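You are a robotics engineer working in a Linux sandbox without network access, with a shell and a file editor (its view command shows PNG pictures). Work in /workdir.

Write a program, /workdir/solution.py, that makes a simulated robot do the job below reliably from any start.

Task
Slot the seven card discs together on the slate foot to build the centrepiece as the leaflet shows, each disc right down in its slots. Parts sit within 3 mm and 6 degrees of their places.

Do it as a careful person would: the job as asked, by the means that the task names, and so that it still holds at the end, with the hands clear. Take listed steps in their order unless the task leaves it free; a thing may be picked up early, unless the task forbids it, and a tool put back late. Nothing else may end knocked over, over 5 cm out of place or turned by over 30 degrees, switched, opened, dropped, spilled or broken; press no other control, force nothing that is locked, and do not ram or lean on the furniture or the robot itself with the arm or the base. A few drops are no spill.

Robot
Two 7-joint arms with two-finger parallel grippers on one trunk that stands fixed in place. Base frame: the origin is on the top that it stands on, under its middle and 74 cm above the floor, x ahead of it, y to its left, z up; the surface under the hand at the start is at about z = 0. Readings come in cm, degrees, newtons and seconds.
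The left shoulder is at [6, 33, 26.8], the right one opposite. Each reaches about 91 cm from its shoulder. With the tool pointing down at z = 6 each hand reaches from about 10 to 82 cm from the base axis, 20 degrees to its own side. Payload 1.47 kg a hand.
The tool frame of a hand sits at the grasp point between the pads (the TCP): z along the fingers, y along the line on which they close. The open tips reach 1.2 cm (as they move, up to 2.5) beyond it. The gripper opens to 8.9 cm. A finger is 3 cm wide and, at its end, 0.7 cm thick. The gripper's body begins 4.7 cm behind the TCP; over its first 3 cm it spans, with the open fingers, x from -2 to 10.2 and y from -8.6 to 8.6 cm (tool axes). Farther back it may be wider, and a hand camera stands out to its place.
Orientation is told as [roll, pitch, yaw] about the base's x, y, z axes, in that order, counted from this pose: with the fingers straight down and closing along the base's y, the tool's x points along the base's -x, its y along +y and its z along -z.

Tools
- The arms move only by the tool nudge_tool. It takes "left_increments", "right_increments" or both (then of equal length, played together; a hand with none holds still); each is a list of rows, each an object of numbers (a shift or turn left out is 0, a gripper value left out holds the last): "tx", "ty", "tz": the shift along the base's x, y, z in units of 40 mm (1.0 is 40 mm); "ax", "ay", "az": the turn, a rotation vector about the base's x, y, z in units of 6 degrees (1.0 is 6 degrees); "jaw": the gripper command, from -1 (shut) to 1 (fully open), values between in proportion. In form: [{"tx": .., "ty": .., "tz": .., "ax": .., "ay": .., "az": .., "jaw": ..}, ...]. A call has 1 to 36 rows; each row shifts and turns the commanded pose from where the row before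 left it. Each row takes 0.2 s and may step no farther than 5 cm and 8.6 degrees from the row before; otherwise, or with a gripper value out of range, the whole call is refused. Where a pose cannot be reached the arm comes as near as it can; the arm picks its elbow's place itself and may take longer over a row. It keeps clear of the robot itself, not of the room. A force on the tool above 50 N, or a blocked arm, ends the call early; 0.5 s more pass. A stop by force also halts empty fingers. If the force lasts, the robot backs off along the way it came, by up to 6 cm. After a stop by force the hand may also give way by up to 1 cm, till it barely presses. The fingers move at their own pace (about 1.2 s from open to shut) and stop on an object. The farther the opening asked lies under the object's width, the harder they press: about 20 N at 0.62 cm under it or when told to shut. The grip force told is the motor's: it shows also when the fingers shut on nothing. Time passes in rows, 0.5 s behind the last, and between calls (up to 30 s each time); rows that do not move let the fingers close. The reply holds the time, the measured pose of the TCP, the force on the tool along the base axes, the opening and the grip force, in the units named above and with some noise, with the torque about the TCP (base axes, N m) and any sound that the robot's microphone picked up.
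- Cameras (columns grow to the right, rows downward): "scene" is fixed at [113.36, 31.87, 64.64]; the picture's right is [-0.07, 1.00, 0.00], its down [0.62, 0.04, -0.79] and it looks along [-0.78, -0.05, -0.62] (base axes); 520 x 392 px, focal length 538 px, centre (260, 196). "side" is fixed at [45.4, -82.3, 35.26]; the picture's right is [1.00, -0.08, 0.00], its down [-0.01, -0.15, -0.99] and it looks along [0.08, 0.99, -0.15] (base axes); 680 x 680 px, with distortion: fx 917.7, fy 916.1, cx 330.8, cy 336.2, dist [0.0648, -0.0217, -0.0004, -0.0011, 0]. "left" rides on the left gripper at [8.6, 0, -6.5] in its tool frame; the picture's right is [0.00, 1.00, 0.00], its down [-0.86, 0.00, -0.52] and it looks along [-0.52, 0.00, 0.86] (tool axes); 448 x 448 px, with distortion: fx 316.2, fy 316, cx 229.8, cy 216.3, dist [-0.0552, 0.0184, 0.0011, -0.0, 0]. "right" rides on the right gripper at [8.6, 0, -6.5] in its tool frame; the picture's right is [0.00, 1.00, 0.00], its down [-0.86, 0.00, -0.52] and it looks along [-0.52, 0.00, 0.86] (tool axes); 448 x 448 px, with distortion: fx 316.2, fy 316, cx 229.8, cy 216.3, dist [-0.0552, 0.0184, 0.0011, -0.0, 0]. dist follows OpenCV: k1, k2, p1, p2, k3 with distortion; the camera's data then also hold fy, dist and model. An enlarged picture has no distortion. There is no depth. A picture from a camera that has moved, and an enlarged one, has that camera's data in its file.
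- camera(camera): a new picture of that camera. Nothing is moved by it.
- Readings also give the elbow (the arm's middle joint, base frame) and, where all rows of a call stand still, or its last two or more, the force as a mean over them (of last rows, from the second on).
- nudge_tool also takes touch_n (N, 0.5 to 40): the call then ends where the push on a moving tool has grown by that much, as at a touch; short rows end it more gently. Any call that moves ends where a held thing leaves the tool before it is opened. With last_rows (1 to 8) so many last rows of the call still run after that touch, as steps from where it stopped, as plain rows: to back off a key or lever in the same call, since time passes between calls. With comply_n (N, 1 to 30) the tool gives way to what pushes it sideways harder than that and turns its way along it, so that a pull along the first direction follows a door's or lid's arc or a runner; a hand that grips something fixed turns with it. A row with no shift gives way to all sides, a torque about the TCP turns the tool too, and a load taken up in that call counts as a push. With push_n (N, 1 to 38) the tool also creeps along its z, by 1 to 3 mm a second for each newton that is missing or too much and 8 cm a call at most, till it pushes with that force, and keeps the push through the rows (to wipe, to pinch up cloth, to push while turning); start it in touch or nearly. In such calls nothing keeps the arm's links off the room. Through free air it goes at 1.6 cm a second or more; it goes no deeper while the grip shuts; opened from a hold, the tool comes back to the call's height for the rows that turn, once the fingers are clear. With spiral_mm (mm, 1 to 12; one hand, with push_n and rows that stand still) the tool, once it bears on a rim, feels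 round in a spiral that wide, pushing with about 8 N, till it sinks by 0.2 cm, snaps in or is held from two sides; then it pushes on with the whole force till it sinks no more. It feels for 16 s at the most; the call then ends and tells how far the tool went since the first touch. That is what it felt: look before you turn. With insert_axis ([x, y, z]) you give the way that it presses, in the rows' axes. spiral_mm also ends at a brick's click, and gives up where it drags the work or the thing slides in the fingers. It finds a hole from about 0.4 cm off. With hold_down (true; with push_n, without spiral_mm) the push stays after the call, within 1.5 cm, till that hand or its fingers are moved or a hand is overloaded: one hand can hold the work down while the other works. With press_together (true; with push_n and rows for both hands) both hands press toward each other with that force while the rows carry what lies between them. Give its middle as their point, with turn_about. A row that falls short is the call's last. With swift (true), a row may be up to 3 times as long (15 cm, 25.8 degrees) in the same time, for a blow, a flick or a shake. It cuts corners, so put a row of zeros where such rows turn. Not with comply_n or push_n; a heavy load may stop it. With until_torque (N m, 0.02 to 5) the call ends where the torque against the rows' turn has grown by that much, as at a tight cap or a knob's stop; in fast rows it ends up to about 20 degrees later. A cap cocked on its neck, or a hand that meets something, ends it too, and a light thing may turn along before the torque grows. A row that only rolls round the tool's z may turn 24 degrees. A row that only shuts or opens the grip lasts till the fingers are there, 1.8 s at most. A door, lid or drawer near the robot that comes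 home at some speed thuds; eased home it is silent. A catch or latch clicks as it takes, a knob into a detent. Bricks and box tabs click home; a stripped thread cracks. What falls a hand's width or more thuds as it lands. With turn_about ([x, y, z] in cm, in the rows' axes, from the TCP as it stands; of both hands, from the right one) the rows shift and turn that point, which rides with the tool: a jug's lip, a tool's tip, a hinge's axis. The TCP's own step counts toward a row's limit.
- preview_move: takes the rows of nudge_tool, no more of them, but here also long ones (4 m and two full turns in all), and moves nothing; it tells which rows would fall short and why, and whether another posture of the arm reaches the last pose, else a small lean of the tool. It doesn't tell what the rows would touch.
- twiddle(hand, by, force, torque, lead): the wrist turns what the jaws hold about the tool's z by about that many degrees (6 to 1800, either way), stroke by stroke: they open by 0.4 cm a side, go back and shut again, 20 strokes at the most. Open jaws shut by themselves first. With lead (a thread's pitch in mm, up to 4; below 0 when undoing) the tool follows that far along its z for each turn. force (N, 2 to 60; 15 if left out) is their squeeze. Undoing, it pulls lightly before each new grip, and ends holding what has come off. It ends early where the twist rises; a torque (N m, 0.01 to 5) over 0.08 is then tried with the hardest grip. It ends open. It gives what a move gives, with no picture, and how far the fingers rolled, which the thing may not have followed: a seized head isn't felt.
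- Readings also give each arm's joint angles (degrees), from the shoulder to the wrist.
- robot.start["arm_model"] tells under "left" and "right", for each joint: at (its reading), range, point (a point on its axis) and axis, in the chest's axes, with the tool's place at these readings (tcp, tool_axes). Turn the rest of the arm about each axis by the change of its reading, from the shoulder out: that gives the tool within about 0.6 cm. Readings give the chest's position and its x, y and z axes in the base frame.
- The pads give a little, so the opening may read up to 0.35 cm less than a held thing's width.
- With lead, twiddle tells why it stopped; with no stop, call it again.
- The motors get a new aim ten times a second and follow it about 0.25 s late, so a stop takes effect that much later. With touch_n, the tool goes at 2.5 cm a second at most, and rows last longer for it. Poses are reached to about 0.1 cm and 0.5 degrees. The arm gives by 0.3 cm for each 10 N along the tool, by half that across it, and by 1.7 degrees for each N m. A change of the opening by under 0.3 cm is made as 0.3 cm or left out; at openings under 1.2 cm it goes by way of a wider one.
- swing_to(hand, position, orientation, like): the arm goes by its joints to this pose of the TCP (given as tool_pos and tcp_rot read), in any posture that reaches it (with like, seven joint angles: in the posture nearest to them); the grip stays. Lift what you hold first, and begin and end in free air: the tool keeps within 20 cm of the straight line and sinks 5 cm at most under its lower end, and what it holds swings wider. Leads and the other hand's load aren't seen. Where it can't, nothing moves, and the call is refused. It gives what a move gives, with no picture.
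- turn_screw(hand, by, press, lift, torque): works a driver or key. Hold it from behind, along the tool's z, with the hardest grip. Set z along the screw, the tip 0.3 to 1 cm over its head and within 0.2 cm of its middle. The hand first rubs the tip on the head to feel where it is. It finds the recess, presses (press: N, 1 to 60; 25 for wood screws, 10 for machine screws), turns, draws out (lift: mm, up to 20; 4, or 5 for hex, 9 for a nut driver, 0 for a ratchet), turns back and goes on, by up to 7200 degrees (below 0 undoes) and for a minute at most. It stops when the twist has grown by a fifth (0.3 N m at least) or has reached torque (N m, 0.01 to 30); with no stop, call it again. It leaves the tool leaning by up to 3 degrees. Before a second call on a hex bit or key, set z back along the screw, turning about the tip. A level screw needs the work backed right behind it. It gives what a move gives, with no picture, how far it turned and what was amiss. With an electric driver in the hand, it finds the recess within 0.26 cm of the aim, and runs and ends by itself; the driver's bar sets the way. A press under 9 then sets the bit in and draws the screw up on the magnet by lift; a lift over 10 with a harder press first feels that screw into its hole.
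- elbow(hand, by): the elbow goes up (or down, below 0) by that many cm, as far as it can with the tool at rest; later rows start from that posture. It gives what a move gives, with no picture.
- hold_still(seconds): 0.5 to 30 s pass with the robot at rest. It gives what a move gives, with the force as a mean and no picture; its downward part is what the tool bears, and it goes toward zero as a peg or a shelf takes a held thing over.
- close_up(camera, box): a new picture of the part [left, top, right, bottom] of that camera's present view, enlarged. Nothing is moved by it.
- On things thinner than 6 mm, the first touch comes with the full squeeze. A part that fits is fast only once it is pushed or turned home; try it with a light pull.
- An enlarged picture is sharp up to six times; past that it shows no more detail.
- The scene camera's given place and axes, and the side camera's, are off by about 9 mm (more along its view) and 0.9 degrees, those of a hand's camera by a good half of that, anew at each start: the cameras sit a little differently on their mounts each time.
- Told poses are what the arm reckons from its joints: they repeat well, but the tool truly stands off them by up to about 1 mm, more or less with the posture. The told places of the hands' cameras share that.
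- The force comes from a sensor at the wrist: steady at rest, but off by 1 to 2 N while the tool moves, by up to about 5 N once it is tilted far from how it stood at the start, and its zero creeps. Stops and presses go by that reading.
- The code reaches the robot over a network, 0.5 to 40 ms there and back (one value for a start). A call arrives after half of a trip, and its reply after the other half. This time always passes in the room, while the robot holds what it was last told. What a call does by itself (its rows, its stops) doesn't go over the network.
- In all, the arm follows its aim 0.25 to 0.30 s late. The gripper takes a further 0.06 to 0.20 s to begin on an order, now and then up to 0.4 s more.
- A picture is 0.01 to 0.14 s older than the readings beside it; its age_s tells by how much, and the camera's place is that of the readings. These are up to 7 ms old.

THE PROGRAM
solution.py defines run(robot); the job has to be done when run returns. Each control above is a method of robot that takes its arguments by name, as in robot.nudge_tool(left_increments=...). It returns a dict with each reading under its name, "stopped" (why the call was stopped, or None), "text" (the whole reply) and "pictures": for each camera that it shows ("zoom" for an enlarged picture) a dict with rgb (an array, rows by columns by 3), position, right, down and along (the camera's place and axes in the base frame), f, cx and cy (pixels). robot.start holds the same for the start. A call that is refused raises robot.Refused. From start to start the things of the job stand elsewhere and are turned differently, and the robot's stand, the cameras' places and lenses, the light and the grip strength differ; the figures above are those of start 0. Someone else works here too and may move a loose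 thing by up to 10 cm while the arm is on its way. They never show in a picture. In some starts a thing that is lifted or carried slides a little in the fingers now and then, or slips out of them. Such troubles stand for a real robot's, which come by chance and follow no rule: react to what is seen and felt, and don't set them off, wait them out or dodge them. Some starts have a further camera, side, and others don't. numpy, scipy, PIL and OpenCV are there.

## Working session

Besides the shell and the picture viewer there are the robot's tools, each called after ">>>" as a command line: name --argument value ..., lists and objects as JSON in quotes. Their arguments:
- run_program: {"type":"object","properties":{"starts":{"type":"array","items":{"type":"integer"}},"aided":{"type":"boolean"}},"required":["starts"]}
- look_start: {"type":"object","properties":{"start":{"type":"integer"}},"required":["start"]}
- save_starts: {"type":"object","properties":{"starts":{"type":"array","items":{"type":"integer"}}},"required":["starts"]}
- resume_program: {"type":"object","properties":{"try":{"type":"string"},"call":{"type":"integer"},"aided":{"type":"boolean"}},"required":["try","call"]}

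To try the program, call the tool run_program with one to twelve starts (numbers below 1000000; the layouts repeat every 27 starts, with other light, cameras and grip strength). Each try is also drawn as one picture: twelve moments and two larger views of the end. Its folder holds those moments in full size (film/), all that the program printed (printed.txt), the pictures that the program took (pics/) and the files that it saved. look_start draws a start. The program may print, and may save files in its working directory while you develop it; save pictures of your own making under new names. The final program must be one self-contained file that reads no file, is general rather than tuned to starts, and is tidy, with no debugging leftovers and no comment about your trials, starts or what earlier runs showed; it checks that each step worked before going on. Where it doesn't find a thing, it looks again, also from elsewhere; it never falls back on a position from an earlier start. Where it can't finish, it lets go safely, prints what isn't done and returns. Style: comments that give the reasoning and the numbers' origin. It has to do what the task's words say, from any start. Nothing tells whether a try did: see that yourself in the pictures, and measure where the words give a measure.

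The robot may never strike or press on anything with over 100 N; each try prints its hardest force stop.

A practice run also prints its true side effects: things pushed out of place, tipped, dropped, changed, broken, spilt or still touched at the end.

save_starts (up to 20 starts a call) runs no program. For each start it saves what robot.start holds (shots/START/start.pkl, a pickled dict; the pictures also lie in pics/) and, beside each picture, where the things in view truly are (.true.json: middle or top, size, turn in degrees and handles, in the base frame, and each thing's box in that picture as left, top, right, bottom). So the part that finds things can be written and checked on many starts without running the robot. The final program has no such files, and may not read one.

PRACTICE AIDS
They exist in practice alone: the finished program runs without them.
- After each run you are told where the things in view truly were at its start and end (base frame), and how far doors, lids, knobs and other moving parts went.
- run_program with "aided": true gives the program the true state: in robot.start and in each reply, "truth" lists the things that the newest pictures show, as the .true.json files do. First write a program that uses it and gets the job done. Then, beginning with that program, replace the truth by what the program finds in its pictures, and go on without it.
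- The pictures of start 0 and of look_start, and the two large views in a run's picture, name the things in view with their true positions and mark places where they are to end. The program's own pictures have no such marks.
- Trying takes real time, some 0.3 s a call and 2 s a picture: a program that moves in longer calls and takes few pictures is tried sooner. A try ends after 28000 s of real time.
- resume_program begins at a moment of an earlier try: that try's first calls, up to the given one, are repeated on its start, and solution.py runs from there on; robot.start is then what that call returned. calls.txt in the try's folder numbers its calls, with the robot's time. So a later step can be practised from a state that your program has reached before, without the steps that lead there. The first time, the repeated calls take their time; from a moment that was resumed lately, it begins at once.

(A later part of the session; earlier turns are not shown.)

```bash
cd /workdir && cat src/i_holds.py; cat dev/tail.py dev/mk.sh dev/sm.sh
```

```text
# ---------------------------------------------------------------- ways to hold a disc

REACH = 2.7             # from the TCP to a held disc's middle: the tips, 2.4 on, then stay above the discs below
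DEPTH = 0.8             # how far the tips go past a disc's plane to take it by its rim, unless they touch first
STANDOFF = 4.5          # this far back the tips are still 1.2 off the rim
HANDOVER = 50           # what passing a disc to the other hand costs, against awkward postures
SPINS = [pose(spin=spin) @ pose(yaw=flip) for spin in range(0, 360, 15) for flip in (0, 180)]
# Shallower holds leave room for things nearby, or for the other hand.
BY_FACES = [(0, pose(z=REACH)), (6, pose(z=REACH + 0.8)), (12, pose(z=REACH + 1.6))]
BY_RIM = [(10 + abs(lean) / 3 + 10 * (DEPTH - depth), pose(z=tip_reach(2 * RADIUS) - depth, spin=lean) @ pose(lean=90))
          for depth, lean in itertools.product((DEPTH, 0.45), range(-45, 46, 15))]
DRAG = 10.0             # enough to get a disc from the middle of a rack's board right off it
OVERLAP = 1.4           # a disc is leant this far over an edge: the fingers, 1.5 each side of its middle, then miss the edge


def with_disc(hold):
    """Spheres that cover a hand and the rim of the disc that it holds."""
    return np.vstack([hand_balls(hold.width), np.insert(carry(hold.place, ring(RADIUS - 0.1, 66)), 3, 0.17, axis=1)])


def tilt(tool):
    """How far the fingers are from pointing straight down."""
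    return math.degrees(math.acos(np.clip(-tool[2, 2], -1, 1)))


def levelled(T):
    """A disc's pose, laid exactly flat if the pictures cannot tell it from that."""
    axis = np.cross(T[:3, 1], (0, 0, np.sign(T[2, 1])))
    if T[2, 1] ** 2 < 0.5 or np.linalg.norm(axis) > math.sin(math.radians(4)):
        return T
    return pose(*T[:3, 3]) @ twist(np.r_[0, 0, 0, np.degrees(axis)]) @ pose(*-T[:3, 3]) @ T


def grips(T, solids):
    """The (penalty, place) of all holds on the disc at T that come from above and close on nothing else."""
    for kind, shut in ((BY_FACES, hand_balls(THICK)), (BY_RIM, hand_balls(2 * RADIUS))):
        for (penalty, place), spin in itertools.product(kind, SPINS):
            tool = T @ inv(place @ spin)
            if tilt(tool) < 62 and room([tool], shut, solids) > 0.05:
                yield penalty + tilt(tool) / 3, place @ spin


def proppings(T, ledges):
    """Ways to lean the disc that lies flat at T on a ledge: (penalty, the tool's poses from the pinch on)."""
    reach = tip_reach(2 * RADIUS)
    for ledge, flip in itertools.product(ledges, (0, 180)):
        slope = math.degrees(math.asin(ledge[2, 3] / (2 * RADIUS - OVERLAP)))
        end = pose(z=0.3) @ ledge @ pose(spin=slope) @ pose(RADIUS - OVERLAP, 0, reach, flip) @ DOWN
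        before = pose(*(OVERLAP + 0.5) * ledge[:3, 0]) @ end
        # The way is just above the table, or else over the discs in the racks.
        for turned, rise in itertools.product((0, -30, 30, -60, 60, -90, 90), (0, RACK_DISC_Z + RADIUS + 1)):
            start = viewpoint((*T[:2, 3], 0), angles(ledge)[0] + flip + turned, reach + 0.3)
            path = [start, pose(z=rise) @ start, pose(z=rise) @ before, before, end] if rise else [start, before, end]
            yield math.dist(start[:3, 3], before[:3, 3]) + abs(turned) / 5 + 5 * rise, path


def draggings(T, solids):
    """Ways to drag the disc at T, unless it stands steeply: (penalty, the tool just over it, the shift)."""
    normal, outline = T[:3, 1] * np.sign(T[2, 1]), np.insert(ring(RADIUS - 0.2, 36), 3, 0.0, axis=1)
    for bearing in range(0, 360, 15) if normal[2] > 0.6 else ():
        ahead = pose(yaw=bearing)[:3, 0]
        squeeze = -room([pose(*length * ahead[:2], 0.3) @ T for length in np.arange(0.5, DRAG, 0.5)], outline, solids)
        freedom = distance(np.array([[*(T[:3, 3] + 0.7 * DRAG * ahead)[:2], 1]]), solids)[0]
        # The fingers start behind the disc's middle, as they slip over it by about a third of the way.
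        spot = T[:3, 3] - 2 * unit(ahead - (ahead @ normal) * normal) + THICK / 2 * normal
        for turned in range(0, 360, 45) if squeeze < 0.1 else ():
            yield 10 * max(6 - freedom, 0), viewpoint(spot, bearing + turned, tip_reach(0) + 1), DRAG * ahead


class Routes:
    """What it takes to get a disc from a hold into a free seat, directly or by way of the other hand."""

    def __init__(self, body, tower):
        self.body, self.tower = body, tower
        self.planners = {hand: body.planner(hand, alone=True) for hand in HANDS}
        self.seatings, self.offerings, self.costs = {}, {}, {}

    def seating(self, hold):
        """The best (cost, stroke, seat, turn of the disc into itself) that needs no other hand."""
        found = [(np.inf, None, None, None)]
        for seat, same in itertools.product(self.tower.free_seats(), symmetries(hold.disc.colour)):
            work = self.tower.T @ seat @ inv(hold.place @ same)
            # Leaning by more, the fingers would come down on the discs below.
            if tilt(work) < 36 and not hold.by_rim:
                planner = self.planners[hold.hand]
                stroke = planner.stroke(work, GAP, planner.solids)
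                found.append((stroke.cost + tilt(work) / 3, stroke, seat, same))
        return min(found, key=lambda entry: entry[0])

    def direct(self, hand, disc, spin):
        """The cost of seating from a hold by the faces, reckoned once for each 15 degrees of spin."""
        key = hand, round(spin / 15) * 15 % 360
        if key not in self.seatings:
            self.seatings[key] = self.seating(Hold(hand, disc, pose(z=REACH, spin=key[1])))[0]
        return self.seatings[key]

    def offers(self, hold):
        """The (penalty, hold) with which the other hand can take the disc over, the two hands keeping apart."""
        middle, normal = hold.place[:3, 3], hold.place[:3, 1] * (1 if hold.place[1:3, 1].sum() > 0 else -1)
        key = *np.rint(middle * 5), *np.rint(normal * 20)
        if key not in self.offerings:
            plane = pose(*middle)
            plane[:3, :3] = Rotation.align_vectors([normal], [(0, 1, 0)])[0].as_matrix()
            giver, taker = hand_balls(hold.opening), hand_balls(GAP)
            # The robot wants 2 between its palms; the fingers need only miss each other.
            margins = np.where(np.add.outer(giver[:, 3], taker[:, 3]) > 2.5, 2.0, 0.2) + np.add.outer(giver[:, 3], taker[:, 3])
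            self.offerings[key] = []
            for spin in SPINS:
                for penalty, place in BY_FACES:
                    tool = plane @ inv(place @ spin)
                    if np.all(cdist(giver[:, :3], carry(tool, taker[:, :3])) > margins):
                        self.offerings[key].append((penalty, inv(tool)))
                        break
        return [(penalty, Hold(other(hold.hand), hold.disc, to_taker @ hold.place)) for penalty, to_taker in self.offerings[key]]

    def cost(self, hold, handovers=2):
        key = hold.hand, handovers, *np.rint(hold.place[:3, 1:] * (10, 10, 2)).ravel()
        if key not in self.costs:
            cost = np.inf if hold.by_rim else self.direct(hold.hand, hold.disc, hold.spin())
            self.costs[key] = min(cost, self.indirect(hold, handovers)) if handovers and cost > HANDOVER else cost
        return self.costs[key]

    def indirect(self, hold, handovers=2):
        """The cost of the best route that begins with a handover."""
        return HANDOVER + min((more + self.cost(then, handovers - 1) for more, then in self.offers(hold)), default=np.inf)

    def passes_on(self, hold):
        return self.cost(hold) < self.cost(hold, 0)

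    def meeting(self, load):
        """Where a disc can best change hands: the taker's hold, and each arm's postures there and drawn back."""
        offers = [(penalty + self.cost(hold, 1), hold) for penalty, hold in self.offers(load)]
        least = min((value for value, _ in offers), default=np.inf)
        if least == np.inf:
            raise NoWay("neither hand can seat the disc")
        offers = [offer for offer in offers if offer[0] < least + 20]
        hands, arms = (load.hand, other(load.hand)), self.body.arms
        # Between the things and the columns there is surely table to fall on.
        anchors = [thing.T[:2, 3] for thing in self.body.known() if isinstance(thing, (Tower, Rack))]
        anchors += [arm.shoulder[:2] for arm in arms.values()]
        across = unit(arms[hands[1]].shoulder - arms[hands[0]].shoulder)
        rough = []
        for R in Rotation.from_quat(RANDOM.normal(size=(5000, 4))).as_matrix():
            value, hold = offers[RANDOM.integers(len(offers))]
            T = pose(*RANDOM.dirichlet(np.full(len(anchors), 0.7)) @ anchors, RANDOM.uniform(16, 36))
            T[:3, :3] = R
            tools = [T @ inv(each.place) for each in (load, hold)]
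            if max(map(tilt, tools)) < 95 and (tools[0] - tools[1])[:3, 2] @ across > 0.5 and abs(T[1, 3]) < 20:
                value += T[2, 3] / 4
                for hand, tool in zip(hands, tools):
                    value += arms[hand].strain(arms[hand].postures(tool)).min(initial=np.inf) if value < np.inf else 0
                cramped = min(room([tool], np.array([*PALM_BALLS, LOAD_BALL]), self.planners[load.hand].solids) for tool in tools) < 3
                rough.append((value + 1000 * cramped, hold, tools))
        found = [(np.inf, None, None)]
        for value, hold, tools in sorted(rough, key=lambda entry: entry[0])[:60]:
            postures = []
            for hand, tool in zip(hands, tools):
                cost, there = self.planners[hand].posture(tool)
                more, back = self.planners[hand].posture(tool @ pose(z=-12), there) if cost < np.inf else (np.inf, None)
                value, postures = value + cost + more, postures + [(there, back)]
            if value < np.inf:
                a, b = (arms[hand] for hand in hands)
                gaps = cdist(a.centres(postures[0][0])[0], b.centres(postures[1][0])[0]) - np.add.outer(a.radii, b.radii)
                gap = gaps[np.minimum.outer(a.link, b.link) < 7].min()
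                found.append((value + max(6 - gap, 0) ** 2 if gap > 2.5 else np.inf, hold, postures))
        value, hold, postures = min(found, key=lambda entry: entry[0])
        print("   meeting", round(value, 1), len(offers), round(least, 1), len(rough), sum(f[0] < np.inf for f in found))  #D
        if value == np.inf:
            raise NoWay("the hands find no place to pass the disc on")
        return hold, postures


# ---- development only
import pickle, traceback, os, time
np.set_printoptions(precision=2, suppress=True, linewidth=170, legacy='1.25')
SHOTS = []
VERBOSE = os.environ.get('DRAW') or os.environ.get('V')
_print = print
LOG = []
def print(*a):
    line = ' '.join(str(x) for x in a); LOG.append(line)
    if VERBOSE or line.startswith(('Setback', 'DONE', 'Not', 'Trace', 'calls', 'DEV')): _print(line[:2500 if line.startswith('Trace') else 200])
def draw(view,parts,others=(),scale=1.5):
    im=cv2.resize(view.rgb[:,:,::-1],None,fx=scale,fy=scale,interpolation=cv2.INTER_CUBIC)
    for i,(plate,T) in enumerate(parts):
        pts,n=view.edges(plate,T,[*parts[:i],*parts[i+1:],*others])
        px=view.project(carry(T,pts)); o,w=view.nearest_edge(px,n,2)
        for p,oo,ww in zip(px,o,w):
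            cv2.circle(im,tuple(np.rint(((p+0.5)*scale-0.5)*8).astype(int)),7,(0,255,0) if ww>0.1 and abs(oo)<1.3 else (0,0,255),-1,cv2.LINE_AA,3)
    return im
def debug(tag, fit, T, more=""):
    n=len(SHOTS); SHOTS.append(tag)
    print(f"[{n}]", tag, T[:3, 3], np.round(angles(T), 1), "support", [round(float(fit.support(view=k)), 2) for k in range(len(fit.views))], len(fit.weights), more)
    if os.environ.get('DRAW'):
        im=np.hstack([cv2.resize(draw(v, fit.parts(fit.x), fit.others),(672,672)) for v in fit.views])
        cv2.putText(im,f"{n} {tag}",(5,22),0,0.8,(0,255,255),2)
        cv2.imwrite(f"/workdir/view/dbg_{n:03d}.jpg", im)
def debug_trace(trace, T):
    n=len(SHOTS); SHOTS.append('trace'); print(f"[{n}] trace")
    if os.environ.get('DRAW'):
        g=cv2.cvtColor(((trace.gain+1)*127).astype(np.uint8),cv2.COLOR_GRAY2BGR)
        for p in trace.view.project(carry(T, ring(RADIUS, 60))): cv2.circle(g,tuple(np.clip(np.rint(p),-99,999).astype(int)),1,(0,0,255),-1)
        im=cv2.resize(np.hstack([trace.view.rgb[:,:,::-1],g]),(1344,672)); cv2.putText(im,f"{n} trace",(5,22),0,0.8,(0,255,255),2)
        cv2.imwrite(f"/workdir/view/dbg_{n:03d}.jpg", im)
class Recorder:
    def __init__(s, robot):
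        s.robot, s.start, s.Refused, s.log = robot, robot.start, robot.Refused, []
    def __getattr__(s, name):
        def call(**k):
            try:
                r = getattr(s.robot, name)(**k)
            except s.Refused as e:
                s.log.append((name, k, str(e))); print("   REFUSED", name, e); raise
            q = dict(r); q['pictures'] = {c: {a: b for a, b in p.items() if a != 'rgb'} for c, p in r.get('pictures', {}).items()}
            s.log.append((name, k, q))
            if r.get('stopped') and not k.get('touch_n'): print("   STOPPED", len(s.log), name, r['stopped'])
            if name == 'swing_to':
                d = np.array(r[k['hand'] + '_joint angles']) - k['like']
                if np.abs(d).max() > 12: print("   swing off", len(s.log), np.round(k['like']), d.round())
            return r
        return call
_run = run
def run(robot):
    rec = Recorder(robot); t0 = time.process_time()
    _take_in = Job.take_in
    def take_in(self, trouble):
        print("DEV at call", len(rec.log), self.body.readings['time']); _take_in(self, trouble)
    Job.take_in = take_in
    if DROPS: install_drops(rec)
    try:
        _run(rec)
    except Exception:
        print(traceback.format_exc())
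    finally:
        st = dict(robot.start); st['pictures'] = {c: {a: b for a, b in p.items() if a != 'rgb'} for c, p in st['pictures'].items()}
        pickle.dump((st, rec.log), open('log.pkl', 'wb'))
        print("calls", len(rec.log), "cpu", round(time.process_time() - t0))
        open('full.txt', 'w').write('\n'.join(LOG) + '\n')
DROPS = False
def install_drops(rec):
    rng = np.random.default_rng(int(abs(hash(rec.start['pictures']['scene']['rgb'].sum())) % 2**31))
    state = {'mode': None, 'done': []}
    def drop(body, hand):
        _print("DEV drop", state['mode'], body.load.disc.colour, (body.tool(hand) @ body.load.place)[:3, 3], "call", len(rec.log)); LOG.append("DEV drop " + state['mode'])
        state['mode'] = None
        rec.nudge_tool(**{hand + "_increments": [{"jaw": 2 * 0.9 / 8.9 - 1}]})
        body.call("nudge_tool", **{hand + "_increments": [{"jaw": -1.0}]})
    _lift_off, _swing, _lower = Job.lift_off, Body.swing, Job.lower
    def lift_off(self):
        load = self.body.load
        if load.disc not in state['done'] and not load.by_rim:
            state['done'].append(load.disc); state['mode'] = rng.choice(DROPS)
        if state['mode'] == 'rack':
            self.body.move(load.hand, pose(*rng.normal(0, 0.15, 2), rng.uniform(2.5, 8)) @ self.body.tool(load.hand)); drop(self.body, load.hand)
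        _lift_off(self)
    def swing(self, hand, goal):
        if state['mode'] == 'swing' and self.load and self.load.hand == hand:
            q = self.planner(hand).way(self.joints(hand), goal)[0]
            q = self.joints(hand) + (q - self.joints(hand)) * rng.uniform(0.2, 0.85)
            _swing(self, hand, q); drop(self, hand)
        _swing(self, hand, goal)
    def lower(self, berth, touch):
        if state['mode'] == 'tower':
            self.body.move(self.body.load.hand, pose(*rng.normal(0, 0.3, 2), rng.uniform(0, 4)) @ self.body.tool(self.body.load.hand)); drop(self.body, self.body.load.hand)
        return _lower(self, berth, touch)
    Job.lift_off, Body.swing, Job.lower = lift_off, swing, lower
cd /workdir; cat src/*.py dev/tail.py > solution.py
[ -n "$1" ] && echo "DROPS = '$1'.split(','); SETBACKS = 60" >> solution.py
python3 -c "import solution"
#!/bin/sh
# short summary of runs
for r in "$@"; do for d in runs/${r}*; do echo "## $d"; grep -h "=====\|choose\|lowered\|across\|in plane\|locate foot.*zzz\|Setback\|DEV\|CHECK\|meeting\|swing off\|STOPPED\|REFUSED\|prop \|drag \|pushed\|pinch\|stray" $d/full.txt | cut -c1-150; done; done
```

```bash
cd /workdir && sed -n 1,345p src/j_job.py
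```

```text
# ---------------------------------------------------------------- the job

HOVER = 3.0                     # a disc waits this far above its seat; its rim meets those below at 2.1 to 2.4
STANDS = 1.6                    # from here down it is half a centimetre into the slots below, and stands by itself
HOME = 0.5                      # and from here it is past the necks of its own slots, at 0.74, the last that can hold it up
MOUTHS = (0, 0, -2.7)           # midway between the mouths of a disc's lower slots
# Views for measuring a hand's camera: turn, height, shift aside.  Turning about the tool's axis
# shows where the camera is; shifting shows how it is turned.
ROUND = ((-80, 12, 0), (-40, 22, 8), (0, 11, 0), (40, 22, -8), (80, 12, 0))
LOOKOUT = 38.0                  # TCP height for overviews: above the leaflet with room to spare
SETBACKS = 30                   # so many steps may fail before the job is given up


class Job:
    def __init__(self, robot):
        self.tower, self.racks, self.leaflet = Tower(), [Rack(4), Rack(3)], Leaflet()
        self.body = Body(robot, [self.tower, self.leaflet, *self.racks])
        self.lost = list(self.body.things)      # things to look for before any other move
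        self.glances = []           # whole pictures taken since anything was last missed
        self.looks = {}             # for each disc in a rack, how badly it fits each kind of card
        self.trying = None          # (hand, pose) of the stroke that the present step has chosen
        self.unchecked = None       # the disc that was last put on the tower, until it is seen to be seated

    # Finding the foot, the racks and the leaflet

    def free_places(self, thing, last):
        """Where a thing may stand: near where it last did, or else anywhere in the arms' reach."""
        step = 10 if thing is self.leaflet else 15
        if last is not None:
            # Things get moved by up to 10 cm; the rest is for the cameras' errors.
            places = places_in(last[:2, 3] - 18, last[:2, 3] + 18, 1.5, angles(last)[0] + np.arange(-60, 61, step))
        elif thing is self.leaflet:
            places = places_in((-40, -80), (90, 80), 2.0, np.arange(0, 360, step))
        else:
            places = places_in((-30, -80), (86, 80), 1.5, np.arange(0, 180, step))
        return places[distance(np.insert(places[:, :2], 2, 1, axis=1), self.sure_solids()) > 2.5]

    def sure_solids(self):
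        return [solid for thing in self.body.known() if thing not in self.lost for solid in thing.solids()]

    def free_hands(self):
        """The hands whose cameras no disc covers."""
        load = self.body.load
        return [hand for hand in HANDS if not (load and load.by_rim and load.hand == hand)]

    def overlook(self, thing, T, earlier):
        """Take a hand's camera to where it sees a place well, a rack's discs by their faces, but not as earlier views did."""
        choices = []
        for hand, more, back in itertools.product(self.free_hands(), range(0, 360, 30), (4, 12, 22)):
            penalty, height = abs(back - 12) / 2, LOOKOUT
            if thing is self.leaflet:
                penalty, height, back = abs(wrap(more - 90)) / 10, LOOKOUT + 7, back + 10
            elif thing in self.racks:
                penalty += (0, 2, 12, 30)[abs(int(wrap(more - 90, 180))) // 30]
            tool = viewpoint((*T[:2, 3], 0), angles(T)[0] + more, height, back)
            eye = carry(tool, self.body.mounts[hand][:3, 3])
            penalty += sum(max(20 - math.dist(eye, view.camera[:3, 3]), 0) for view in earlier)
            choices.append((penalty + self.reluctance(hand), hand, tool))
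        return self.body.visit(choices)

    def reluctance(self, hand):
        """A hand whose camera has been measured sees more truly than the other."""
        return 12 * (hand not in self.body.camera_errors)

    def confirm(self, thing, hand, T):
        """Whether the thing's edges are there, in an enlarged picture; if so it is placed by them."""
        view = self.body.look(hand, corners([(where, np.add(half, 2.5)) for where, half in thing.solids(T)]), still=True)
        # The colours tell little of how the round foot is turned.
        for more in (0, -20, 20, -40, 40) if thing is self.tower else (0,):
            found, fit = locate(thing, T @ pose(yaw=more), [view], (2, 2, 1, 12))
            print("   parts", [round(fit.support(part=i), 2) for i in range(len(thing.parts))])  #D
            # Each disc has to be there, or the long rack could pass for the short one.
            whole = thing is self.tower or all(fit.support(part=i) > 0.45 for i in range(1, len(thing.parts)))
            if whole and fit.support() > (0.7 if thing is self.tower else 0.5):
                break
        else:
            return False
        if distance(np.array([where[:3, 3] for where, _ in thing.solids(found)]), self.sure_solids()).min() < 1:
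            return False
        thing.T = found
        for disc in thing.discs() if thing in self.racks else ():
            self.note_card(view, thing, disc)
        thing.T = pose(z=-found[2, 3]) @ found
        return True

    def find(self, thing):
        """Look where the pictures so far suggest; a look in vain counts against that place next time."""
        body, refuted, earlier = self.body, [], []
        for attempt in range(10):
            places = self.free_places(thing, thing.T if attempt < 3 else None)
            middle = np.mean([known.T[:2, 3] for known in body.known()] or [(30, 0)], 0)
            (score, T), (second, _) = likeliest(thing, self.glances, places, 2, middle, refuted)
            print("find", thing.name, attempt, round(score, 2), round(second, 2), T[:2, 3], round(angles(T)[0]))  #D
            if thing is self.leaflet and score > 0.4 and second < 0.7 * score:
                thing.T = T
                return True
            try:
                hand = self.overlook(thing, T, earlier)
            except NoWay:
                refuted.append(T)
                continue
            earlier.append(body.look(hand))
            self.glances.append(Glance(earlier[-1]))
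            if thing is not self.leaflet:
                near = places[np.hypot(*(places[:, :2] - T[:2, 3]).T) < 20]
                (score, seen), = likeliest(thing, self.glances[-1:], near, refuted=refuted)
                print("   seen", round(score, 2), seen[:2, 3], round(angles(seen)[0]))  #D
                if score > 0.15 and self.confirm(thing, hand, seen):
                    return True
                refuted += [T, seen] if math.dist(T[:2, 3], seen[:2, 3]) > 2 else [T]
        return False

    def survey(self):
        """Find the things that stand on the table, with the hands above all of them."""
        body = self.body
        standing = [thing for thing in self.lost if not isinstance(thing, Stray)]
        for hand in HANDS:
            # Straight up first: a hand may be beside the leaflet.
            if body.tool(hand)[2, 3] < LOOKOUT - 1:
                body.lift(hand, LOOKOUT - body.tool(hand)[2, 3], touch_n=15)
            if body.opening(hand) > RIM_GAP:
                body.jaws(hand, GAP)
        body.floor, self.glances = LEAFLET_TOP, [Glance(body.look(camera, still=True)) for camera in ("scene", *self.free_hands())]
        for thing in standing:
            if not self.find(thing):
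                if thing is not self.leaflet:
                    raise Trouble(f"the {thing.name} was not found")
                print("The leaflet was not seen anywhere near the work.")
            self.lost.remove(thing)
        body.floor = 0.0
        self.sort_cards()

    # Telling the discs apart

    def note_card(self, view, rack, disc):
        """Add what a picture shows of a disc's colour and slots."""
        seen = misfits(view, rack.T @ disc.place, rack.plates(disc))
        self.looks[disc] = self.looks.get(disc, []) + [seen] * bool(seen)

    def sort_cards(self):
        """Share out, as they fit best, the colours that the leaflet lists and that are still in the racks."""
        racked, wanted = [disc for rack in self.racks for disc in rack.discs()], list(LEVELS)
        taken = [disc for thing in self.body.things if thing not in self.racks for disc in thing.discs()]
        for disc in taken + ([self.body.load.disc] if self.body.load else []):
            wanted.remove(disc.colour)
        costs = [[sum(seen[colour] for seen in self.looks[disc]) for colour in wanted] for disc in racked]
        for i, k in zip(*linear_sum_assignment(np.reshape(costs, (len(racked), len(wanted))))):
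            racked[i].colour, racked[i].plate = wanted[k], DISC[wanted[k]]

    # Finding a disc that has got loose

    def regard(self, T, hands, margin, earlier=(), without=None, near=None):
        """An enlarged picture of the face of the disc at T, from another side than the earlier ones."""
        body, choices = self.body, []
        others = [(plate, inv(where)) for plate, where in body.plates(without) if math.dist(where[:2, 3], T[:2, 3]) < 30]
        outline, normal = carry(T, ring(RADIUS - 0.3, 12)), T[:3, 1]
        bearing = math.degrees(math.atan2(normal[1], normal[0]))
        # Over a disc that the other hand is at, there is only room farther off and aslant.
        stances = list(itertools.product([5], (16, 28, 40), (0, 25, 45)) if body.exits else
                       itertools.product((0, 5, 10), (0, 7, 14), [0]))
        for hand in hands:
            arm = body.spheres(other(hand))[:-1 if body.exits else 0]
            for more, (back, up, slant) in itertools.product(range(0, 360, 30), stances):
                tool = viewpoint(T[:3, 3], bearing + more, max(14, 18 - T[2, 3]) + up, back, slant=slant)
                eye = carry(tool, body.mounts[hand][:3, 3])
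                hiders = others + [(plate, inv(where)) for plate, where in fingers(tool, body.opening(hand))]
                hidden = np.any([plate.hides(carry(to, eye), carry(to, outline)) for plate, to in hiders], 0)
                hidden |= np.any(np.linalg.norm(np.linspace(outline, eye, 20)[..., None, :] - arm[:, :3], axis=3) < arm[:, 3], (0, 2))
                ray = unit(eye - T[:3, 3])
                alike = sum(max(ray @ unit(view.camera[:3, 3] - T[:3, 3]) - 0.8, 0) for view in earlier)
                penalty = up / 2 + 30 * hidden.mean() + 80 * max((0.7 if body.exits else 0.5) - abs(ray @ normal), 0) + 120 * alike
                choices.append((penalty + 2 * self.reluctance(hand), hand, tool))
        hand = body.visit(choices, near)
        return hand, body.look(hand, corners([(pose(*T[:3, 3]), np.abs(around(T, margin) - T[:3, 3]).max(0))]))

    def seek(self, stray):
        """Look for a loose disc where it was lost, then farther and farther round that place."""
        body, (disc,) = self.body, stray.parts
        stray.T, traces, refuted = None, [], []
        things, solids = body.known(), body.solids()
        spots = [(0, 0)] * 2 + [xy for radius in (18, 38) for xy in ring(radius, radius // 4)[:, ::2]]
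        for spot in spots:
            try:
                hand = self.overlook(stray, pose(*stray.near[:2] + spot), [trace.view for trace in traces])
            except NoWay:
                continue
            traces.append(Trace(body.look(hand), disc.colour, things, body.table))
            score, T = likeliest_disc(traces, solids, refuted)
            print("seek", spot, round(score, 2), T[:3, 3], T[:3, 1])  #D
            debug_trace(traces[-1], T)  #D
            hands, views = HANDS, []
            # Two closer pictures from different sides fix its pose; a third is taken if its edges do not fit yet.
            while score > 0.06 and len(views) < 3:
                try:
                    hand, view = self.regard(T, hands, 3.0, views)
                except NoWay:
                    break
                hands, views, traces = [hand], views + [view], traces + [Trace(view, disc.colour, things, body.table)]
                score, T = likeliest_disc(traces[-len(views) - 1:], solids, refuted)
                print("   closer", round(score, 2), T[:3, 3], T[:3, 1])  #D
                debug_trace(traces[-1], T)  #D
                if len(views) > 1:
                    found, fit = loose_fit(disc.plate, T, views, body.plates())
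                    debug("stray", fit, found, found[:3, 1])  #D
                    if fit.support() > 0.62 and fit.least_support() > 0.45:
                        stray.T = found
                        return self.account_for(stray)
            refuted += [T] if score > 0.06 or views else []
        raise Trouble(f"the {stray.name} was not found")

    def account_for(self, stray):
        """A disc that has come to rest in a seat where it belongs is left there."""
        (disc,), tower = stray.parts, self.tower
        self.lost.remove(stray)
        for seat in tower.free_seats() if disc.colour == LEVELS[len(tower.discs())] else ():
            if seated(disc, inv(tower.T @ seat) @ stray.T):
                self.body.things.remove(stray)
                disc.place, self.unchecked = seat, disc
                return tower.parts.append(disc)

    # Measuring a hand's camera

    def calibrate(self, hand):
        """Measure how a hand's camera really sits, from views of the tower or, if that is out of reach, of a rack."""
        body = self.body
        if hand in body.camera_errors:
            return
        planner, views = body.planner(hand, alone=True), []

        def stance(thing, yaw, height, aside, back=0):
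            return viewpoint((*thing.T[:2, 3], thing.top()), yaw, height, back, aside)

        def effort(thing, ahead):
            costs = [planner.posture(stance(thing, ahead + more, height, aside))[0] for more, height, aside in ROUND]
            return np.minimum(costs, 100).sum() + (0 if thing is self.tower else 150 - 10 * len(thing.discs()))

        rounds = [(effort(self.tower, ahead), self.tower, ahead) for ahead in range(0, 360, 20)]
        if min(entry[0] for entry in rounds) > 110:
            rounds += [(effort(rack, ahead), rack, ahead) for rack in self.racks for ahead in range(0, 360, 20)]
        _, thing, ahead = min(rounds, key=lambda entry: entry[0])
        for more, height, aside in ROUND:
            body.visit([(abs(turned) / 4 + abs(up) + abs(shift) + 2 * back, hand,
                         stance(thing, ahead + more + turned, height + up, aside + shift, back))
                        for turned, up, shift, back in itertools.product((0, -25, 25), (0, 8, -6), (0, -6, 6), (0, 8, 16))])
            view = body.look(hand, corners([(where, np.add(half, 2)) for where, half in thing.outline()]))
            # The camera may sit 1.5 off along its view, and half as much across it.
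            T, fit = locate(thing, thing.T, [view], (2, 2, 1.8, 5))
            if fit.support() < thing.least_support:
                raise Missing(thing)
            fit = Fit([view], lambda x: thing.laid_out(T @ twist(x)), (0.3, 0.3, 0.5, 2, 2, 2)).refine()
            views.append((view.camera, T @ twist(fit.x)))
        level, middle = pose(*thing.T[:2, 3], 0, angles(thing.T)[0]), pose(z=thing.top() - 2)

        def misses(x):
            """x: the thing's pose as this arm reckons it, and the camera's error."""
            found = [inv(level @ middle @ twist(x[:6])) @ camera @ twist(x[6:]) @ inv(camera) @ seen @ middle
                     for camera, seen in views]
            # A degree counts as a mm.  Upright views cannot tell the camera's height from the table's, which is 0.
            return np.r_[np.ravel([[*D[:3, 3], *(rotvec(D) / 10)] for D in found]), x[2], x[3:5] / 50, x[6:] / 100]

        solution = least_squares(misses, np.zeros(12))
        print("calibration", hand, solution.x, np.abs(solution.fun).max().round(3))  #D
        if np.abs(solution.fun).max() > 0.15:
            raise Missing(thing)
        body.camera_errors[hand] = twist(solution.x[6:])
        thing.T = level @ pose(*solution.x[:2], 0, solution.x[5])

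    # Picking a disc up

    def choose(self, discs, routes):
        """The handiest of the (thing, disc), and the hold to take it in: (thing, hold, stroke), or None."""
        body, options = self.body, []
        for thing, disc in discs:
            T = levelled(thing.T @ disc.place)
            for (penalty, place), hand in itertools.product(list(grips(T, body.solids(disc))), HANDS):
                hold = Hold(hand, disc, place)
                options.append((penalty + self.reluctance(hand) + routes.cost(hold), thing, hold, T))
        best, choice = np.inf, None
        for cost, thing, hold, T in sorted(options, key=lambda option: option[0]):
            if cost >= best:
                break
            stroke = routes.planners[hold.hand].stroke(T @ inv(hold.place), hold.opening, body.solids(hold.disc), STANDOFF)
            if cost + stroke.cost < best:
                best, choice = cost + stroke.cost, (thing, hold, stroke)
        if choice: print("choose", round(best, 1), choice[0].name, choice[1].hand, "rim" * choice[1].by_rim, "tilt", round(tilt(choice[2].work)), "route", round(routes.cost(choice[1]), 1))  #D
        return choice

    def measure(self, thing, disc, views, spread):
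        """Fit a disc that is about to be taken to the pictures, and note where it is; tells whether it is there."""
        T, fit = free_fit(disc.plate, thing.T @ disc.place, views, spread, self.body.plates(disc), search=len(views) == 1)
        debug("measure", fit, T, fit.x)  #D
        if fit.least_support() > 0.55:
            disc.place = inv(thing.T) @ levelled(T)
        return fit.least_support() > 0.55

    def take(self, thing, hold, stroke, then=()):
        """Close the fingers on a disc; tells whether it has, as a close look may show it to be of another colour."""
        body, hand, disc, colour = self.body, hold.hand, hold.disc, hold.disc.colour
        self.trying = hand, stroke.work
        self.calibrate(hand)
        # Seen by its face, a disc shows where it is in its plane and how it is spun.
        views = [self.regard(thing.T @ disc.place, [hand], 2.0, without=disc, near=stroke.at_far)[1]]
        trouble = Astray(disc, (thing.T @ disc.place)[:3, 3], "is not where it was")
        if thing in self.racks:
            found, fit = locate(thing, thing.T, views, (1.5, 1.5, 0.2, 4))
            if fit.support() > thing.least_support:
                thing.T = found
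            else:
                trouble = Missing(thing)
        if not self.measure(thing, disc, views, (0.4, 0.4, 0.3, 3, 4, 3)):
            raise trouble
        if thing in self.racks:
            self.note_card(views[0], thing, disc)
            self.sort_cards()
            if disc.colour != colour:
                return False
        T, middle = thing.T @ disc.place, hold.place[:3, 3]
        stroke = body.planner(hand, alone=True).stroke(T @ inv(hold.place), hold.opening, body.solids(disc), STANDOFF)
        body.jaws(hand, hold.opening)
        body.begin(hand, stroke, then)
        # From just before it, it shows where the fingers have to go, and that it is still there.
        body.reach(hand, stroke.near, middle)
        views.append(body.look(hand, around(T, 1.0)))
        if not self.measure(thing, disc, views, (0.15, 0.15, 0.1, 1, 2, 1)):
            raise Trouble(f"the {colour} disc has moved")
        T = thing.T @ disc.place
        body.reach(hand, T @ inv(hold.place), middle)
        if hold.by_rim:
            body.move(hand, body.tool(hand) @ pose(z=DEPTH - tip_reach(hold.width) + middle[2]), step=0.2, touch_n=3)
        body.pinch(hold)
        thing.parts.remove(disc)
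        if isinstance(thing, Stray):
            body.things.remove(thing)
        body.load = Hold(hand, disc, inv(body.tool(hand)) @ T).squared()
        return True

    def fetch(self):
        """Pick up a disc of the colour that is next; a loose one goes first, as it may be in the others' way."""
        body, colour = self.body, LEVELS[len(self.tower.discs())]
        discs = [(thing, disc) for thing in body.known() if thing is not self.tower for disc in thing.discs() if disc.colour == colour]
        discs = [entry for entry in discs if isinstance(entry[0], Stray)][:1] or discs
        routes = Routes(body, self.tower)
        choice = self.choose(discs, routes)
```

```bash
cd /workdir && sed -n 346,700p src/j_job.py
```

```text
        if not choice:
            if isinstance(discs[0][0], Stray) and (self.prop_up(*discs[0]) or self.drag(*discs[0])):
                return
            raise NoWay(f"no {colour} disc can be taken hold of")
        thing, hold, stroke = choice
        # The other hand's camera too is measured before the disc is in the air, if that hand may do the seating.
        taker = other(hold.hand)
        if routes.passes_on(hold) and min(routes.direct(taker, hold.disc, spin) for spin in range(150, 211, 15)) < np.inf:
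            self.calibrate(taker)
        seating = routes.seating(hold)[1]
        if self.take(thing, hold, stroke, [seating.at_far, seating.at_work] if seating else []):
            self.lift_off()

    def lift_off(self):
        """Raise the disc that has just been taken; one that lies partly under something is first drawn out."""
        body, load = self.body, self.body.load
        tool, solids, spheres = body.tool(load.hand), body.solids(), with_disc(load)

        def merit(shift):
            path = [pose(*shift[:2], rise) @ tool for rise in np.arange(0.6, 16, 0.4)] + [pose(*shift[:2] / 2, 0.4) @ tool]
            return min(room(path, spheres, solids), 0) - np.linalg.norm(shift) / 100

        shifts = [np.zeros(2)] + [length * xy for length in (1.5, 3) for xy in ring(1, 12)[:, ::2] if load.by_rim]
        shift = pose(*max(shifts, key=merit))
        body.move(load.hand, pose(z=0.4 if shift[:2, 3].any() else 2) @ shift @ tool, touch_n=15)
        body.withdraw()

    def prop_up(self, stray, disc):
        """Lean a disc that lies flat on the table on the edge of a rack or of the foot; tells whether there was a way.

        On the table the very ends of the fingers only just get hold of its rim, so it is kept low;
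        once it leans they can reach well past the rim.
        """
        body = self.body
        T, solids = stray.T @ disc.place, body.solids(disc)
        if T[2, 3] > 0.5:
            return False
        spheres = with_disc(Hold(None, disc, pose(z=tip_reach(2 * RADIUS) - THICK / 2, lean=90)))
        planners, best, choice = {hand: body.planner(hand, alone=True) for hand in HANDS}, np.inf, None
        ledges = [ledge for thing in body.known() for ledge in thing.ledges()]
        for penalty, path in sorted(proppings(T, ledges), key=lambda option: option[0]):
            if penalty >= best:
                break
            # The poses at the two ends rule most ways out, and are quickly checked.
            if room(path[::len(path) - 1], spheres, solids) < -0.15 or room(glide(*path)[2:], spheres, solids) < 0.1:
                continue
            for hand, planner in planners.items():
                stroke = planner.stroke(path[0], RIM_GAP, solids, STANDOFF)
                more, there = planner.posture(path[-1], stroke.at_work, at_work=True) if stroke.cost < np.inf else (np.inf, None)
                if penalty + stroke.cost + more + self.reluctance(hand) < best:
                    best, choice = penalty + stroke.cost + more + self.reluctance(hand), (hand, stroke, path, there)
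        if choice is None:
            return False
        hand, stroke, path, there = choice
        print("prop", round(best, 1), hand, path[0][:3, 3], path[-1][:3, 3], len(path))  #D
        self.take(stray, Hold(hand, disc, inv(path[0]) @ levelled(T)), stroke, [there])
        body.lift(hand, 0.3)
        for tool in path[1:]:
            body.move(hand, tool)
        T = pose(z=-0.3) @ body.tool(hand) @ body.let_go().place
        body.things.append(Stray(disc, T[:3, 3], T))
        return True

    def drag(self, stray, disc):
        """Draw a disc that no hold gets at towards free table, with shut fingertips on its face; tells whether there was a way."""
        body = self.body
        T, solids, shut = levelled(stray.T @ disc.place), body.solids(disc), hand_balls(0)
        planners, best, choice = {hand: body.planner(hand, alone=True) for hand in HANDS}, np.inf, None
        for penalty, start, way in sorted(draggings(T, solids), key=lambda option: option[0]):
            if penalty >= best:
                break
            # The fingers follow the disc down as it comes off whatever it lies on.
            end = pose(*way[:2], tip_reach(0) + 0.5 - start[2, 3]) @ start
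            if room(glide(start, pose(*way) @ start, end), shut, solids) < 0.15:
                continue
            for hand, planner in planners.items():
                stroke = planner.stroke(start, 0, solids)
                more, there = planner.posture(end, stroke.at_work, at_work=True) if stroke.cost < np.inf else (np.inf, None)
                if penalty + stroke.cost + more < best:
                    best, choice = penalty + stroke.cost + more, (hand, stroke, way, there)
        if choice is None:
            return False
        hand, stroke, way, there = choice
        print("drag", round(best, 1), hand, stroke.work[:3, 3], way)  #D
        self.trying = hand, stroke.work
        body.jaws(hand, 0)
        body.begin(hand, stroke, [there])
        body.move(hand, stroke.work, touch_n=3)
        if body.lift(hand, -2, step=0.2, touch_n=3):
            body.move(hand, pose(*way) @ body.tool(hand), step=0.3, push_n=4)
        body.withdraw()
        body.jaws(hand, GAP)
        raise Astray(disc, T[:3, 3] + 0.7 * way, "was drawn out")

    # Bringing it to its seat

    def deliver(self):
        """Seat the disc that is being carried, or pass it to the other hand if that gets it there more surely."""
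        body, routes = self.body, Routes(self.body, self.tower)
        if body.load.by_rim:
            self.look_at_load()
        cost, stroke, seat, same = routes.seating(body.load)
        if cost < HANDOVER or cost < routes.indirect(body.load):
            body.load.place = body.load.place @ same
            self.trying = body.load.hand, stroke.work
            self.calibrate(body.load.hand)
            self.insert(seat, stroke)
        else:
            self.hand_over(*routes.meeting(body.load))

    def look_at_load(self, also=np.zeros((0, 3))):
        """Measure how the disc sits in the fingers; returns the picture, which takes in some other points too."""
        body, load = self.body, self.body.load
        tool = body.tool(load.hand)
        # Of a disc held by its faces the camera sees the rim on its own side.
        strip = carry(tool, load.place[:3, 3] + [(1.6, 0, -3.2), (RADIUS, 0, 1.5)])
        view = body.look(load.hand, np.vstack([around(tool @ load.place, 0.7) if load.by_rim else strip, also]))
        if load.hand in body.camera_errors:
            body.load = in_fingers(view, load, body.tool(load.hand))
        return view

    def views_across(self, cameras, near=None):
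        """Pictures of the face of a disc that is held by its faces: by these fixed cameras, then by the other hand's."""
        body, load = self.body, self.body.load
        T = body.tool(load.hand) @ load.place
        for camera in cameras:
            if abs(unit(carry(inv(T), body.lenses[camera].camera[:3, 3]))[1]) > 0.35:
                yield body.look(camera, around(pose(z=-2) @ T, 5.5))
        with contextlib.suppress(NoWay):
            yield self.regard(T, [other(load.hand)], 5.0, near=near)[1]

    def look_across(self, with_spin):
        """Measure, over the tower, where the disc has slid to in the fingers."""
        body, tower = self.body, self.tower
        for view in self.views_across([camera for camera in body.lenses if camera not in HANDS]):
            # With the tower in the same picture, the camera's errors drop out.
            tool = body.tool(body.load.hand)
            hiders = fingers(tool, THICK) + [(body.load.disc.plate, tool @ body.load.place)]
            found, fit = locate(tower, tower.T, [view], (2.5, 2.5, 2.5, 2), hiders)
            view.camera = tower.T @ inv(found) @ view.camera
            if fit.support() > tower.least_support:
                seen, spun = in_plane(view, body.load, tool, body.plates())
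                body.load = seen or body.load
                if spun or (seen and not with_spin):
                    return

    def hand_over(self, hold, postures):
        body, giver, taker = self.body, self.body.load.hand, hold.hand
        (there, back), (_, ready) = postures
        body.jaws(taker, GAP + 0.6)
        body.go(giver, there, [back])
        body.exits[giver] = body.tool(giver)
        # It is the same place on the disc that is taken, however the disc has slid meanwhile.
        if not body.load.by_rim and taker in body.camera_errors:
            for view in self.views_across((), ready):
                body.load = in_plane(view, body.load, body.tool(giver), [])[0] or body.load
        body.swing(taker, ready)
        body.exits[taker] = body.tool(taker)
        if body.load.by_rim:
            self.look_at_load()
        T = body.tool(giver) @ body.load.place
        body.move(taker, T @ inv(hold.place) @ pose(z=-STANDOFF - 1), touch_n=8)
        body.reach(taker, T @ inv(hold.place), hold.place[:3, 3])
        body.pinch(hold)
        body.exits = {giver: body.tool(giver) @ pose(z=-12)}
        opening, body.load = body.load.opening + 1, Hold(taker, hold.disc, inv(body.tool(taker)) @ T).squared()
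        body.jaws(giver, opening)
        body.withdraw()
        body.jaws(giver, GAP)

    def aim(self, seat, spread):
        """Where the seat truly is, from a picture that shows the tower beside the held disc."""
        body, tower = self.body, self.tower
        bearers, hand = tower.bearers(seat), body.load.hand
        tops = np.vstack([around(tower.T @ part.place, 0.3) for part in bearers])
        view = self.look_at_load(tops[tops[:, 2] > tops[:, 2].mean() - 1])
        held = [(body.load.disc.plate, body.tool(hand) @ body.load.place)]
        found, fit = locate(tower, tower.T, [view], (spread, spread, 0.05, 3 * spread), held)
        if fit.support() < tower.least_support:
            raise Missing(tower)
        tower.T, mouths = found, []
        # The discs below have some play in their own slots, so each is measured where it takes this one.
        for part in bearers:
            along = carry(inv(part.place), seat[:3, 3])[0]
            bearer, _ = free_fit(part.plate, tower.T @ part.place, [view], (0.08, 0.08, 0.03, 1.5, 0.5, 0.5), tower.plates(part) + held)
            mouths.append(carry(inv(tower.T @ seat) @ bearer, (along, 0, rim(along) - FLARE_DEPTH)))
        print("   mouths", np.ravel(mouths), "held", body.load.place[:3, 3], round(body.load.spin(), 1))  #D
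        return tower.T @ seat @ pose(*np.mean(mouths, 0)[:2])

    def height(self, berth):
        """How far the disc that is being carried is above its berth."""
        load = self.body.load
        return carry(inv(berth) @ self.body.tool(load.hand) @ load.place, MOUTHS)[2] - MOUTHS[2]

    def lower(self, berth, touch):
        """Line the disc up over a berth and go down until it touches."""
        body, hand = self.body, self.body.load.hand
        goal = berth @ inv(body.load.place)
        body.settle(hand, pose(z=body.tool(hand)[2, 3] - goal[2, 3]) @ goal, carry(body.load.place, MOUTHS))
        touched = body.move(hand, pose(z=-0.35) @ goal, touch_n=touch)
        print("   lowered", bool(touched), (body.tool(hand) - goal)[:3, 3], body.readings[hand + "_ft_force"])  #D
        if not touched and self.height(berth) > HOME:
            raise NoWay(f"the {hand} arm falls short of the seat")

    def insert(self, seat, stroke):
        body, hand = self.body, self.body.load.hand
        body.begin(hand, stroke)
        berth = self.aim(seat, 1.5)
        for tries_left in (2, 1, 0):
            if body.move(hand, pose(z=HOVER) @ berth @ inv(body.load.place), touch_n=4):
                body.lift(hand, 1.0)        # it has slid down in the fingers
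            berth = self.aim(seat, 0.25)
            self.lower(berth, 4)
            # If the hand stops short, the disc has slid down in the fingers or else sits beside its slots.
            if self.height(berth) > HOME:
                self.look_across(with_spin=False)
                print("   across", round(self.height(berth), 2))  #D
            # Once it is in the slots below it can only be off along its own face, by a flare's width or two.
            for aside in (0.15, -0.15, 0.3, -0.3):
                if HOME < self.height(berth) < STANDS:
                    body.lift(hand, STANDS - 0.1 - self.height(berth))
                    self.lower(berth @ pose(aside), 6)
                    print("   pushed", aside, round(self.height(berth), 2))  #D
            if self.height(berth) < (HOME if tries_left else STANDS):
                break
            body.lift(hand, HOVER + 1 - self.height(berth))
            self.look_across(with_spin=True)
        else:
            body.withdraw()
            self.set_down()
        self.unchecked = body.let_go().disc
        self.unchecked.place = seat
        self.tower.parts.append(self.unchecked)

    def set_down(self):
        """Put the disc that is being carried on a free spot of the table, between the tower and the robot."""
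        body, load = self.body, self.body.load
        planner, solids = body.planner(load.hand, alone=True), body.solids()
        lowest = max(carry(load.place, ring(RADIUS, 36))[:, 2].max(), tip_reach(load.width))
        anchors = [thing.T[:2, 3] for thing in (self.tower, *self.racks)] + [arm.shoulder[:2] for arm in body.arms.values()]
        spots = np.insert(RANDOM.dirichlet(np.ones(len(anchors)), 300) @ anchors, 2, 0, axis=1)
        merits = np.minimum(distance(spots, solids), 12) - np.linalg.norm(spots - self.tower.T[:3, 3], axis=1) / 10
        strokes = [planner.stroke(viewpoint(spot, yaw, lowest + 0.5), load.opening, solids)
                   for spot in spots[np.argsort(-merits)[:60:6]] for yaw in range(0, 360, 60)]
        stroke = min(strokes, key=lambda stroke: stroke.cost)
        body.begin(load.hand, stroke)
        body.move(load.hand, pose(z=-1.5) @ stroke.work, touch_n=3)
        body.let_go()
        body.withdraw()
        raise Astray(load.disc, stroke.work[:3, 3], "was set down")

    def inspect(self, discs, views=()):
        """Those of the tower's discs that a new picture does not show in their seats, and that picture."""
        body, tower = self.body, self.tower
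        _, view = self.regard(tower.T @ discs[-1].place, HANDS, 2.0, views, discs[-1])
        found, fit = locate(tower, tower.T, [view], (0.6, 0.6, 0.05, 2))
        if fit.support() < 0.45:
            raise Missing(tower)
        tower.T, amiss = found, []
        for disc in discs:
            seat = tower.T @ disc.place
            T, fit = free_fit(disc.plate, seat, [view], (0.15, 0.05, 0.5, 1, 2, 1), tower.plates(disc), search=True)
            print("CHECK", disc.colour, (inv(seat) @ T)[:3, 3], rotvec(inv(seat) @ T), round(fit.support(), 2))  #D
            if fit.support() < 0.65 or not seated(disc, inv(seat) @ T):
                amiss.append(disc)
        return amiss, view

    def check(self):
        """See that the last disc is right down in its slots; a second picture has to bear out a doubt."""
        amiss, view = self.inspect([self.unchecked])
        amiss = amiss and self.inspect(amiss, [view])[0]
        disc, self.unchecked = self.unchecked, None
        if amiss:
            raise Astray(disc, (self.tower.T @ disc.place)[:3, 3], "is not right down in its slots")

    # The whole job

    def step(self):
        """Do the next thing; returns False when nothing is left to do."""
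        self.trying = None
        self.body.withdraw()
        if any(not isinstance(thing, Stray) for thing in self.lost):
            self.survey()
        elif self.body.load:
            self.deliver()
        elif self.lost:
            self.seek(self.lost[0])
        elif self.unchecked:
            self.check()
        elif self.tower.free_seats():
            print("=====", LEVELS[len(self.tower.discs())], self.body.readings["time"])  #D
            self.fetch()
        else:
            return False
        return True

    def take_in(self, trouble):
        """Bring what is known of the things into line with a step that failed."""
        body = self.body
        # Only the leaflet stands tall enough to be in a swing's way, if it has been moved.
        thing = self.leaflet if isinstance(trouble, Bump) else trouble.thing if isinstance(trouble, Missing) else None
        if thing and thing not in self.lost:
            self.lost.append(thing)
        if self.trying and not isinstance(trouble, (Bump, Missing, Astray)):
            body.failed.append(self.trying)
        if isinstance(trouble, Astray):
            for thing in body.things:
                thing.parts = [part for part in thing.parts if part is not trouble.disc]
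            body.things = [thing for thing in body.things if thing.parts] + [Stray(trouble.disc, trouble.near)]
            self.lost.append(body.things[-1])

    def build(self):
        for _ in range(SETBACKS):
            try:
                while self.step():
                    pass
                print("DONE", self.body.readings["time"])  #D
                return
            except Trouble as trouble:
                print("Setback:", trouble)
                self.take_in(trouble)
        self.give_up()

    def give_up(self):
        """Put down whatever is in the fingers, and say what is left to do."""
        with contextlib.suppress(Trouble):
            self.body.withdraw()
            if self.body.load:
                self.set_down()
        left = LEVELS[len(self.tower.discs()) - bool(self.unchecked):]
        print("Not done: these discs are not in their slots:", ", ".join(left))


def run(robot):
    Job(robot).build()
```

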